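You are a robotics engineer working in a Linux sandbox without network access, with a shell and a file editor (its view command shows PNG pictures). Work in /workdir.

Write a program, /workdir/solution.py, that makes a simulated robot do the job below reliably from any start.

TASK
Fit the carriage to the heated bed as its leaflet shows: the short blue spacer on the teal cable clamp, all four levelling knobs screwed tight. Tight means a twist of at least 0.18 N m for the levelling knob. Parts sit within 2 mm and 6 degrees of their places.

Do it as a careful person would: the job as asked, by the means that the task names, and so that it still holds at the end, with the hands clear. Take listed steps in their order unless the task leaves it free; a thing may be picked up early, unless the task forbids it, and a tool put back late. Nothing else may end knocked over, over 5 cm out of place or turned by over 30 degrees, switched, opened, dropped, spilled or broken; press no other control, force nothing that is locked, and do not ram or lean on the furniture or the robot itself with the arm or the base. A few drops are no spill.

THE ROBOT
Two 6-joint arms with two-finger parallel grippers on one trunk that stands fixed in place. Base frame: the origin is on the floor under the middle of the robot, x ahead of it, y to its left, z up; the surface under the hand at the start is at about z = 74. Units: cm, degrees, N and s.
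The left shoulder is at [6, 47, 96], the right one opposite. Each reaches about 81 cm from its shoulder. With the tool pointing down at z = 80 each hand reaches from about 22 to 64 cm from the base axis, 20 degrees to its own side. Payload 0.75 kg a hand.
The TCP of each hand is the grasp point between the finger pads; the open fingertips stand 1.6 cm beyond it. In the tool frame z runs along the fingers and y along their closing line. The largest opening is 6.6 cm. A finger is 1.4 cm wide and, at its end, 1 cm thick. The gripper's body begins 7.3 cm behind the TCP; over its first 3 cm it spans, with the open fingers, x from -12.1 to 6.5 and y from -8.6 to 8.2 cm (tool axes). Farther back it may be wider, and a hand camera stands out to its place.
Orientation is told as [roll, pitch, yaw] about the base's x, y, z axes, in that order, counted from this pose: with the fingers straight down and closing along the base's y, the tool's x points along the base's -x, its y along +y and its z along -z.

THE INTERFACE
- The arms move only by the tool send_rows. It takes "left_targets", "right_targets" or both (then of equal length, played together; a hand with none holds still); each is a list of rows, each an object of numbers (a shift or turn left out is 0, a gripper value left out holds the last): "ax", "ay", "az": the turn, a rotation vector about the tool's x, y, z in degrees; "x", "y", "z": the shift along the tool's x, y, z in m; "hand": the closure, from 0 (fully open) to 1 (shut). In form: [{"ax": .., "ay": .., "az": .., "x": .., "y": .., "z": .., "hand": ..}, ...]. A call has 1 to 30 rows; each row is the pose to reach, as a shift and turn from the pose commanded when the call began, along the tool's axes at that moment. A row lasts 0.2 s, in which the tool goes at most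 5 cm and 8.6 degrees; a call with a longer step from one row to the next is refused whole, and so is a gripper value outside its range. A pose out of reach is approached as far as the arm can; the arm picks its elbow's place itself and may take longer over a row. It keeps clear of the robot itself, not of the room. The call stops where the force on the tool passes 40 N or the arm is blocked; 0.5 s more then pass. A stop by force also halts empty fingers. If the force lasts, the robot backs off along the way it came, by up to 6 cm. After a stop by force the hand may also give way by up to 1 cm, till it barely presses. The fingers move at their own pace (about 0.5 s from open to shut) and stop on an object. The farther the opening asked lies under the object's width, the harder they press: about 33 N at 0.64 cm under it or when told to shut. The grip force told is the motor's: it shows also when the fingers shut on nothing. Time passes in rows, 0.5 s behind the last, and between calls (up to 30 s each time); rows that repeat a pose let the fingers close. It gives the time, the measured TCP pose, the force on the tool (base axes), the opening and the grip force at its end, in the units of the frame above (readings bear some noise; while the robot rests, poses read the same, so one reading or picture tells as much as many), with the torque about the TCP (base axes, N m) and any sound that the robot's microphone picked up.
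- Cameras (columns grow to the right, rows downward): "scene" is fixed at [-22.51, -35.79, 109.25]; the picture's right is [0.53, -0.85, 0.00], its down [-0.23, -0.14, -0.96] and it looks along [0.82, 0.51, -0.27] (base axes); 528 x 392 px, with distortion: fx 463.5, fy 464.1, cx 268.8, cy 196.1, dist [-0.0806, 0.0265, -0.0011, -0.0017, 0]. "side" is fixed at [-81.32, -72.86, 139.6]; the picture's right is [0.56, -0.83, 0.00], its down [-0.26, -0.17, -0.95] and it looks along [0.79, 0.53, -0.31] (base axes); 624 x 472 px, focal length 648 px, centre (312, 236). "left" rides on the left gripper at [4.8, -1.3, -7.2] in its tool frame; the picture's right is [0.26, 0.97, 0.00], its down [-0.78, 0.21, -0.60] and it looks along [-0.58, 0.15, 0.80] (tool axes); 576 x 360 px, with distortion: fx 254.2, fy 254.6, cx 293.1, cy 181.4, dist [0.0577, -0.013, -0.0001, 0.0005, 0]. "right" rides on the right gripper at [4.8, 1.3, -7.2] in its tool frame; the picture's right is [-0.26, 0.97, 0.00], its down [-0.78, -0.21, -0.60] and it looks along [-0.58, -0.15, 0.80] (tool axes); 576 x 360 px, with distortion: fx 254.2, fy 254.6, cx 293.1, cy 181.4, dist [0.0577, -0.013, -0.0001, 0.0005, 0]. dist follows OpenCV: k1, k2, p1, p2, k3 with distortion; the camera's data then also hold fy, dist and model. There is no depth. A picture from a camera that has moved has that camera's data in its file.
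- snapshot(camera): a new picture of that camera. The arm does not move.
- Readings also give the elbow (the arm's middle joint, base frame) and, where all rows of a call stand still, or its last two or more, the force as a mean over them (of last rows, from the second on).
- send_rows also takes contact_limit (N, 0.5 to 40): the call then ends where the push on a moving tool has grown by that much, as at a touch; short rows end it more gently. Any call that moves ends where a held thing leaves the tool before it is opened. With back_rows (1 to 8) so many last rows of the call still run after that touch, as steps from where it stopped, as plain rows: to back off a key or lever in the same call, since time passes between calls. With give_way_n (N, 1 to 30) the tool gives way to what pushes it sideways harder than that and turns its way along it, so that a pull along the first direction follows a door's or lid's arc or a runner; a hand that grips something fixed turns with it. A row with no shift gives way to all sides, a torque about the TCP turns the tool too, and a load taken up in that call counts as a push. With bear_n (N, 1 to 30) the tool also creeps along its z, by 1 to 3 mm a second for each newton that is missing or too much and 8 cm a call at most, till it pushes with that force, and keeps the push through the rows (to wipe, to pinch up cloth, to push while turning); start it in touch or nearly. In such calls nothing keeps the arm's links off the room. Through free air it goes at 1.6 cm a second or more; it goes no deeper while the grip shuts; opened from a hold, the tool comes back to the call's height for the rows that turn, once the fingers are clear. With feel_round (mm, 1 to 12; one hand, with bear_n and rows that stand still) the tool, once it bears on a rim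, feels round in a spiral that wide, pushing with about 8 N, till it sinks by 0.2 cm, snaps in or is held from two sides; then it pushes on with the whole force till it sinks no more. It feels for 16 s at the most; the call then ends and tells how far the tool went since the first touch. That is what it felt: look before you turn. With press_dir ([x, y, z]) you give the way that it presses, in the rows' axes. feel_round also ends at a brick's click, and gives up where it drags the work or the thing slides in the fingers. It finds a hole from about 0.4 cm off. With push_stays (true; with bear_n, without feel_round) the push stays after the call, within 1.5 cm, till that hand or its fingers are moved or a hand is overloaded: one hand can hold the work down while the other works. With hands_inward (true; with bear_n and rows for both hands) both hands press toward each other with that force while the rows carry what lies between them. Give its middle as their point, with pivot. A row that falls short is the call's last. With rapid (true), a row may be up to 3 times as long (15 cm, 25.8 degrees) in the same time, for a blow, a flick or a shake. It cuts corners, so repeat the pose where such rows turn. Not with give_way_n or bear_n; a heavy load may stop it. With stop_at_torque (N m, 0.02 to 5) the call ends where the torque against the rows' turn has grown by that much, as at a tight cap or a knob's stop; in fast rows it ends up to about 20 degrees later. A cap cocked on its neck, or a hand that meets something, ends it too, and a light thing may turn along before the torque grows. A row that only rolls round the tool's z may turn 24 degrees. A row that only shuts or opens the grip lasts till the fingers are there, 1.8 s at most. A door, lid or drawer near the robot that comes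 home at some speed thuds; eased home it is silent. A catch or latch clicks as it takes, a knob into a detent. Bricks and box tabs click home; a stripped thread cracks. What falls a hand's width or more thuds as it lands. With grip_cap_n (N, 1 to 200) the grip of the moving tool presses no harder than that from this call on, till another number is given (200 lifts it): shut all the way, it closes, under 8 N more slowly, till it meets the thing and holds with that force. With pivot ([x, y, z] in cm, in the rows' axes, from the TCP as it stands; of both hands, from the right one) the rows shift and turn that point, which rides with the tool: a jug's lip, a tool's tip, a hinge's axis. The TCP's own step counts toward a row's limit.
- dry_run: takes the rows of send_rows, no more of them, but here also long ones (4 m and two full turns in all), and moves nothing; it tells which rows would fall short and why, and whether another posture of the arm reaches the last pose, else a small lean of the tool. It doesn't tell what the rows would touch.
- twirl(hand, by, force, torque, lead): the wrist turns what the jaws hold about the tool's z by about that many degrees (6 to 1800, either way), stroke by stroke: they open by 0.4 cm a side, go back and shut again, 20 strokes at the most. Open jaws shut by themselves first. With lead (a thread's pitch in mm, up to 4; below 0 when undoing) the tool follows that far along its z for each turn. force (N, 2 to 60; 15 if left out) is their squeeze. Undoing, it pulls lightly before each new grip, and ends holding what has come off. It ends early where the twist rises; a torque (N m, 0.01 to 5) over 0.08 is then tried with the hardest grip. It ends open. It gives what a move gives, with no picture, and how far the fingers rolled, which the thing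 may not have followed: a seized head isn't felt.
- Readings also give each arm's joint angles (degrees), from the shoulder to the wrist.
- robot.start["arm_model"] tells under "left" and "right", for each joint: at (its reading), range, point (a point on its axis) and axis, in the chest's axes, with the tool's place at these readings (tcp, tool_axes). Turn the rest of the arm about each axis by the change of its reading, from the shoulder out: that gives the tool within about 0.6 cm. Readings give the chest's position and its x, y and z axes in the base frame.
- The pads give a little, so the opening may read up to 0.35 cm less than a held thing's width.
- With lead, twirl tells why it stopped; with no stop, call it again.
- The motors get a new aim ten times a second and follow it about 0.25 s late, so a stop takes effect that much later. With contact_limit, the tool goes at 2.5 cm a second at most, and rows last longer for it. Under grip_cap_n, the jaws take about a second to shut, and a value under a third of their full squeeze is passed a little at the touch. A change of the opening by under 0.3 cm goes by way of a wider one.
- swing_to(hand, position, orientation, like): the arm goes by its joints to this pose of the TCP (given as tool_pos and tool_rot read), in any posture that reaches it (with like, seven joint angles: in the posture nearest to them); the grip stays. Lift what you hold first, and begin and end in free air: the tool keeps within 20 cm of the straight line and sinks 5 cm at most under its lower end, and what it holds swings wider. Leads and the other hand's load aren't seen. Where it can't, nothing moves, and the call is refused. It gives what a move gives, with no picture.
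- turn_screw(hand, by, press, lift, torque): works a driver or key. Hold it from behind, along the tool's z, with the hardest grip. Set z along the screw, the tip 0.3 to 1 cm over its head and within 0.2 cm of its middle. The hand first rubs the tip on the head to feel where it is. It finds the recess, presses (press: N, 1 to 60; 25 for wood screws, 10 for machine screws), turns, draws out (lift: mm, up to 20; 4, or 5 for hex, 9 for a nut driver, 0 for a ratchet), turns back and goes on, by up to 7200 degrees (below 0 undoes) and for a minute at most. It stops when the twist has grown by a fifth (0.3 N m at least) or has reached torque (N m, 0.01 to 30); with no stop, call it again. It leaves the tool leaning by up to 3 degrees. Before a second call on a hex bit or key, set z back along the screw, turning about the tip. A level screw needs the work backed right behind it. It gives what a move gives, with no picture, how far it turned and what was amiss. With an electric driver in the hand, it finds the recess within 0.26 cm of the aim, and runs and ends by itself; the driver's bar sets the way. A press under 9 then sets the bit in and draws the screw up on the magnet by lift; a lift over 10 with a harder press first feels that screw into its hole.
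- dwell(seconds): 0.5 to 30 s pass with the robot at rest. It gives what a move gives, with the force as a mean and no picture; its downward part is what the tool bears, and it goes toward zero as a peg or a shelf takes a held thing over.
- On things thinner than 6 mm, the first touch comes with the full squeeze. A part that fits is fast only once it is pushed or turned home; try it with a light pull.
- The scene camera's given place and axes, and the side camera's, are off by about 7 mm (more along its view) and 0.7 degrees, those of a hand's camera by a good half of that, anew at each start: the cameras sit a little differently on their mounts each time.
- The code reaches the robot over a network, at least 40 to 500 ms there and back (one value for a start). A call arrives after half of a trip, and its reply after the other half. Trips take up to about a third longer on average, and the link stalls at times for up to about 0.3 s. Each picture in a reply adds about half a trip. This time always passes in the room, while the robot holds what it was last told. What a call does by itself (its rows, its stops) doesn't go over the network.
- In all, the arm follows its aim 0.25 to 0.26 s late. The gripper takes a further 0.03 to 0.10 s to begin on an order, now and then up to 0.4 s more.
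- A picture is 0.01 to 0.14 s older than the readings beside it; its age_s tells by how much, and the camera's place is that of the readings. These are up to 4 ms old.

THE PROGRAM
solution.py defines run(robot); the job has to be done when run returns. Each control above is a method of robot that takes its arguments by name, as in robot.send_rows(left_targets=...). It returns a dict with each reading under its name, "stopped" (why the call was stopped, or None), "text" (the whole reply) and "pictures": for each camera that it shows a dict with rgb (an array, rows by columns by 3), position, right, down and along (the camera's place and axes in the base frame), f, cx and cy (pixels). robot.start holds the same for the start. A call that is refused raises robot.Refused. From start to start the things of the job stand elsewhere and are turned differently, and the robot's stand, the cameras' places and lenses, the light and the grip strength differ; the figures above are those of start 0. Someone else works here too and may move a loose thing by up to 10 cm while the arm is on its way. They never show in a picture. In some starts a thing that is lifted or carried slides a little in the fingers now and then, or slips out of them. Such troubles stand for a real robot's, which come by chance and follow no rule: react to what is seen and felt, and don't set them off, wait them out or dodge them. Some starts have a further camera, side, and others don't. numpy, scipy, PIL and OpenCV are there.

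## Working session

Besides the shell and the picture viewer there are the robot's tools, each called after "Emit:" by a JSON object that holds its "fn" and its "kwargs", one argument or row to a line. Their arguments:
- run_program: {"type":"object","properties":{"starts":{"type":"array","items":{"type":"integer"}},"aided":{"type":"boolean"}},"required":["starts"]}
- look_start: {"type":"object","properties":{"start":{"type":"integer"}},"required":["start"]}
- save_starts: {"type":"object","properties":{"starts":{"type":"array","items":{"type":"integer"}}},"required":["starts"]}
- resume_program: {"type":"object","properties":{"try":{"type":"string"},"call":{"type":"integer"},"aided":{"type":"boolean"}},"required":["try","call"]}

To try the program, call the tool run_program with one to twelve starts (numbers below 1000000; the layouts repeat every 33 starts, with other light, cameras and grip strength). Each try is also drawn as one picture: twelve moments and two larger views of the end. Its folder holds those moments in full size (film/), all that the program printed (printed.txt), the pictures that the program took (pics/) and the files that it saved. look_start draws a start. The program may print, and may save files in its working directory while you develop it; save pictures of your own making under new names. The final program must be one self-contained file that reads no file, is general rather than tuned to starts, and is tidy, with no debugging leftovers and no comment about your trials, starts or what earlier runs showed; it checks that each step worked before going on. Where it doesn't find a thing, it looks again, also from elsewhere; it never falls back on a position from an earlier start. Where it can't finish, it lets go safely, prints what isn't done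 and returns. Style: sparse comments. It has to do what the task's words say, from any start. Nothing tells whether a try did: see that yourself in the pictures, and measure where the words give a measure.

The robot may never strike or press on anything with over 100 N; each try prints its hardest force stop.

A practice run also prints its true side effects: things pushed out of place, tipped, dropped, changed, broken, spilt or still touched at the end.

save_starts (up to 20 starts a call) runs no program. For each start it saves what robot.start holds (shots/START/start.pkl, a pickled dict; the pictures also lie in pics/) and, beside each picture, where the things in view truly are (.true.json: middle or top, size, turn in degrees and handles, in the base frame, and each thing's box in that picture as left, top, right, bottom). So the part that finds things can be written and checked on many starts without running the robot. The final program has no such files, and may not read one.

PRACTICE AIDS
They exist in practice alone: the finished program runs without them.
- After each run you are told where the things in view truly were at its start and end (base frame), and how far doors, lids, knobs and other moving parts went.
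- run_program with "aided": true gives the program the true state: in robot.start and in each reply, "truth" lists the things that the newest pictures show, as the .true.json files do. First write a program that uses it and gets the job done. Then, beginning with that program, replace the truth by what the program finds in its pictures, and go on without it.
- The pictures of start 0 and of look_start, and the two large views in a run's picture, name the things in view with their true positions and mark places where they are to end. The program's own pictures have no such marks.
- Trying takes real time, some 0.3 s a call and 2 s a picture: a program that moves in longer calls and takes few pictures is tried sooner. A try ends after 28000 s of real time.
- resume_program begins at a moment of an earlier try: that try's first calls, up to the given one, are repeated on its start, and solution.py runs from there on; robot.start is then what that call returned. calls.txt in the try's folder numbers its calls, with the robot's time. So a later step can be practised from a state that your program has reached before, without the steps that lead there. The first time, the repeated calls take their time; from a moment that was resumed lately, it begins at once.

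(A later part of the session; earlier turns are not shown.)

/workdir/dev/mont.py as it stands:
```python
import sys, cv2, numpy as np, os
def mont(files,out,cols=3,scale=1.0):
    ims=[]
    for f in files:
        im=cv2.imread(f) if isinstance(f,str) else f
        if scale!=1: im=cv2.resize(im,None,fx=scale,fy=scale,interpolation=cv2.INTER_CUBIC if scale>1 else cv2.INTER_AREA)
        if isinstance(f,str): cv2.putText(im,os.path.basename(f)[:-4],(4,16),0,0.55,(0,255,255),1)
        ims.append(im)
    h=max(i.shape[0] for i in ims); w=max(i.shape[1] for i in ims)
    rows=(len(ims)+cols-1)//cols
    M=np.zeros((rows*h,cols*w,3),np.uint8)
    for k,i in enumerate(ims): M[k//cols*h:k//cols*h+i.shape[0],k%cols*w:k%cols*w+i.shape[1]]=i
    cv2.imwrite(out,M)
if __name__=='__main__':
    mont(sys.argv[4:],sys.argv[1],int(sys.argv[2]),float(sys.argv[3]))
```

```bash
cd /workdir; cat runs/014_start0/printed.txt | tail -32 | cut -c1-260; python3 dev/mont.py tmp/m.png 4 0.8 $(ls runs/010_start0/film/*.png | head -12)
```

```text
start [40.16, 12.59, 78.51] 165.1 F [2.5, -3.5, 5.4] T 0.01 3.7 None [] [('leve', [40.1, 12.5, 78.3], 108.0), ('heat', [49.8, 12.7, 76.5], -41.0)]
press [40.17, 12.59, 78.5] 165.1 F [0.2, -0.3, 10.9] T 0.04 3.7 None [] [('leve', [40.1, 12.5, 78.3], 108.0), ('heat', [49.8, 12.7, 76.5], -41.0)]
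fast [40.34, 12.49, 78.48] 45.9 F [-1.7, -1.0, 5.9] T -0.05 3.7 None [] [('leve', [40.1, 12.6, 78.3], -11.0), ('heat', [49.8, 12.7, 76.5], -41.0)]
128 [40.34, 12.47, 78.48] 37.7 F [-2.4, 1.2, 5.8] T 0.09 3.7 None [] [('leve', [40.1, 12.6, 78.3], -19.0), ('heat', [49.8, 12.7, 76.5], -41.0)]
136 [40.34, 12.46, 78.47] 29.7 F [-0.6, -0.2, 6.2] T 0.12 3.7 None [] [('leve', [40.1, 12.6, 78.3], -27.0), ('heat', [49.8, 12.7, 76.5], -41.0)]
144 [40.34, 12.44, 78.47] 21.9 F [-1.6, -0.2, 6.4] T 0.08 3.7 None [] [('leve', [40.1, 12.6, 78.2], -35.0), ('heat', [49.8, 12.7, 76.5], -41.0)]
152 [40.31, 12.43, 78.46] 13.6 F [-3.6, 1.3, 6.0] T 0.08 3.7 None [] [('leve', [40.1, 12.6, 78.2], -43.0), ('heat', [49.8, 12.7, 76.5], -41.0)]
160 [40.3, 12.41, 78.45] 5.7 F [-3.3, 1.3, 5.3] T 0.13 3.7 None [] [('leve', [40.1, 12.6, 78.2], -51.0), ('heat', [49.8, 12.7, 76.5], -41.0)]
168 [40.29, 12.4, 78.45] -2.4 F [-2.4, 1.9, 6.0] T 0.07 3.7 None [] [('leve', [40.1, 12.6, 78.2], -59.0), ('heat', [49.8, 12.7, 76.5], -41.0)]
176 [40.28, 12.39, 78.45] -9.9 F [-2.5, 0.0, 7.8] T 0.16 3.7 None [] [('leve', [40.1, 12.6, 78.2], -67.0), ('heat', [49.8, 12.7, 76.5], -41.0)]
184 [40.27, 12.38, 78.45] -17.8 F [-4.5, 2.8, 5.3] T 0.22 3.7 None [] [('leve', [40.1, 12.6, 78.2], -75.0), ('heat', [49.8, 12.7, 76.5], -41.0)]
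192 [40.27, 12.38, 78.45] -25.5 F [-5.0, 2.5, 7.3] T 0.29 3.7 None [] [('leve', [40.1, 12.6, 78.2], -82.0), ('heat', [49.8, 12.7, 76.5], -41.0)]
200 [40.26, 12.38, 78.45] -32.4 F [-3.6, 0.9, 7.6] T 0.49 3.7 None [] [('leve', [40.1, 12.6, 78.2], -89.0), ('heat', [49.8, 12.7, 76.5], -41.0)]
208 [40.26, 12.35, 78.43] -39.3 F [-2.8, -0.6, 6.3] T 0.88 3.69 None [] [('leve', [40.2, 12.6, 78.2], -94.0), ('heat', [49.8, 12.0, 76.5], -45.0)]
216 [40.28, 12.12, 78.43] -48.0 F [2.5, -5.2, 6.6] T 0.68 3.7 None [] [('leve', [40.2, 12.3, 78.2], -101.0), ('heat', [49.6, 10.4, 76.5], -53.0)]
224 [40.19, 12.15, 78.43] -55.9 F [2.7, -4.2, 8.2] T 0.71 3.7 None [] [('leve', [40.1, 12.4, 78.2], -109.0), ('heat', [49.2, 9.2, 76.5], -61.0)]
232 [40.28, 12.3, 78.42] -63.7 F [2.1, -3.5, 6.9] T 0.81 3.77 None [] [('leve', [40.2, 12.4, 78.2], -112.0), ('heat', [49.1, 8.8, 76.5], -64.0)]
240 [40.31, 12.39, 78.38] -72.5 F [3.1, -4.2, 6.7] T 0.65 3.78 None [] [('leve', [40.2, 12.5, 78.2], -113.0), ('heat', [49.1, 8.7, 76.5], -64.0)]
248 [40.37, 12.5, 78.37] -81.2 F [0.2, -1.0, 4.6] T 0.38 3.75 None [] [('leve', [40.2, 12.5, 78.2], -113.0), ('heat', [49.1, 8.7, 76.5], -65.0)]
256 [40.44, 12.56, 78.34] -87.7 F [-4.3, 3.8, 3.3] T 0.72 3.66 None [] [('leve', [40.2, 12.5, 78.2], -113.0), ('heat', [49.1, 8.7, 76.5], -65.0)]
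264 [40.4, 12.51, 78.34] -96.1 F [-2.0, 1.6, 4.9] T 0.66 3.66 None [] [('leve', [40.2, 12.4, 78.2], -121.0), ('heat', [48.4, 7.5, 76.5], -72.0)]
272 [40.59, 12.64, 78.35] -104.1 F [-1.6, 2.6, 3.6] T 0.72 3.73 None [] [('leve', [40.1, 12.5, 78.2], -121.0), ('heat', [48.4, 7.5, 76.5], -73.0)]
280 [40.82, 12.71, 78.35] -113.5 F [5.0, -2.4, 3.5] T 0.39 3.73 None [] [('leve', [40.1, 12.5, 78.2], -122.0), ('heat', [48.2, 7.4, 76.5], -74.0)]
288 [40.87, 12.75, 78.34] -120.7 F [1.2, 2.3, 2.8] T 0.52 3.66 None [] [('leve', [39.9, 12.6, 78.2], -123.0), ('heat', [48.0, 7.3, 76.5], -75.0)]
296 [40.9, 12.75, 78.34] -128.4 F [-0.8, 3.9, 2.9] T 0.69 3.66 None [] [('leve', [39.7, 12.6, 78.2], -125.0), ('heat', [47.6, 7.1, 76.5], -77.0)]
304 [40.95, 12.62, 78.34] -138.3 F [1.3, 2.2, 2.8] T 0.2 3.35 None [] [('leve', [39.4, 12.7, 78.2], -125.0), ('heat', [47.3, 7.2, 76.5], -77.0)]
312 [40.76, 12.51, 78.34] -147.2 F [5.8, -2.9, 4.0] T -0.13 2.97 None [] [('leve', [38.9, 12.9, 78.2], -123.0), ('heat', [46.9, 7.4, 76.5], -76.0)]
```

View /workdir/tmp/m.png

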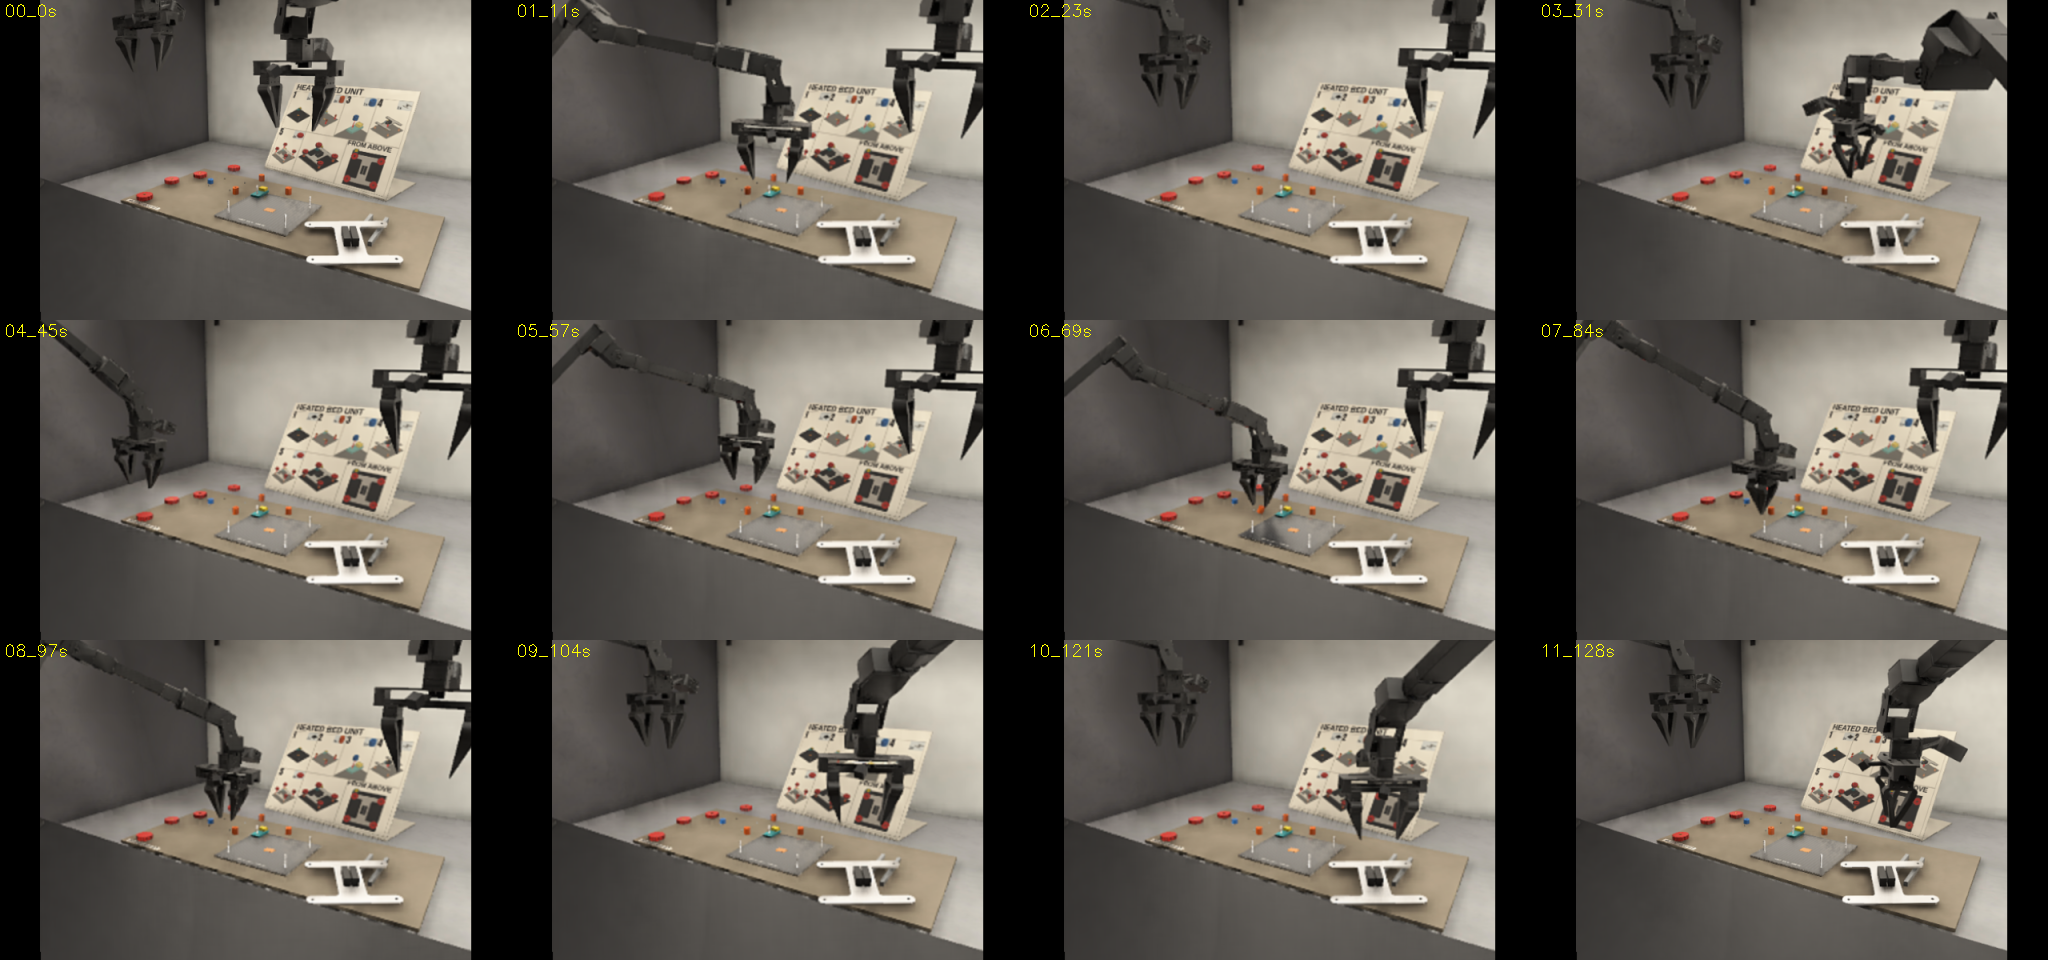

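```bash
cd /workdir; python3 - <<'E'
import cv2,numpy as np,glob
fs=['runs/010_start0/film/11_128s.png','runs/010_start0/film/03_31s.png','runs/010_start0/film/10_121s.png']
ims=[cv2.imread(f) for f in fs]; print(ims[0].shape)
cr=[ims[0][30:260,380:610],ims[1][20:250,260:490],ims[2][30:260,370:600]]
cv2.imwrite('tmp/m.png',np.hstack([cv2.resize(np.uint8(255*(c/255.)**0.6),None,fx=2.8,fy=2.8,interpolation=cv2.INTER_CUBIC) for c in cr]))
E
```

```text
(400, 640, 3)
```

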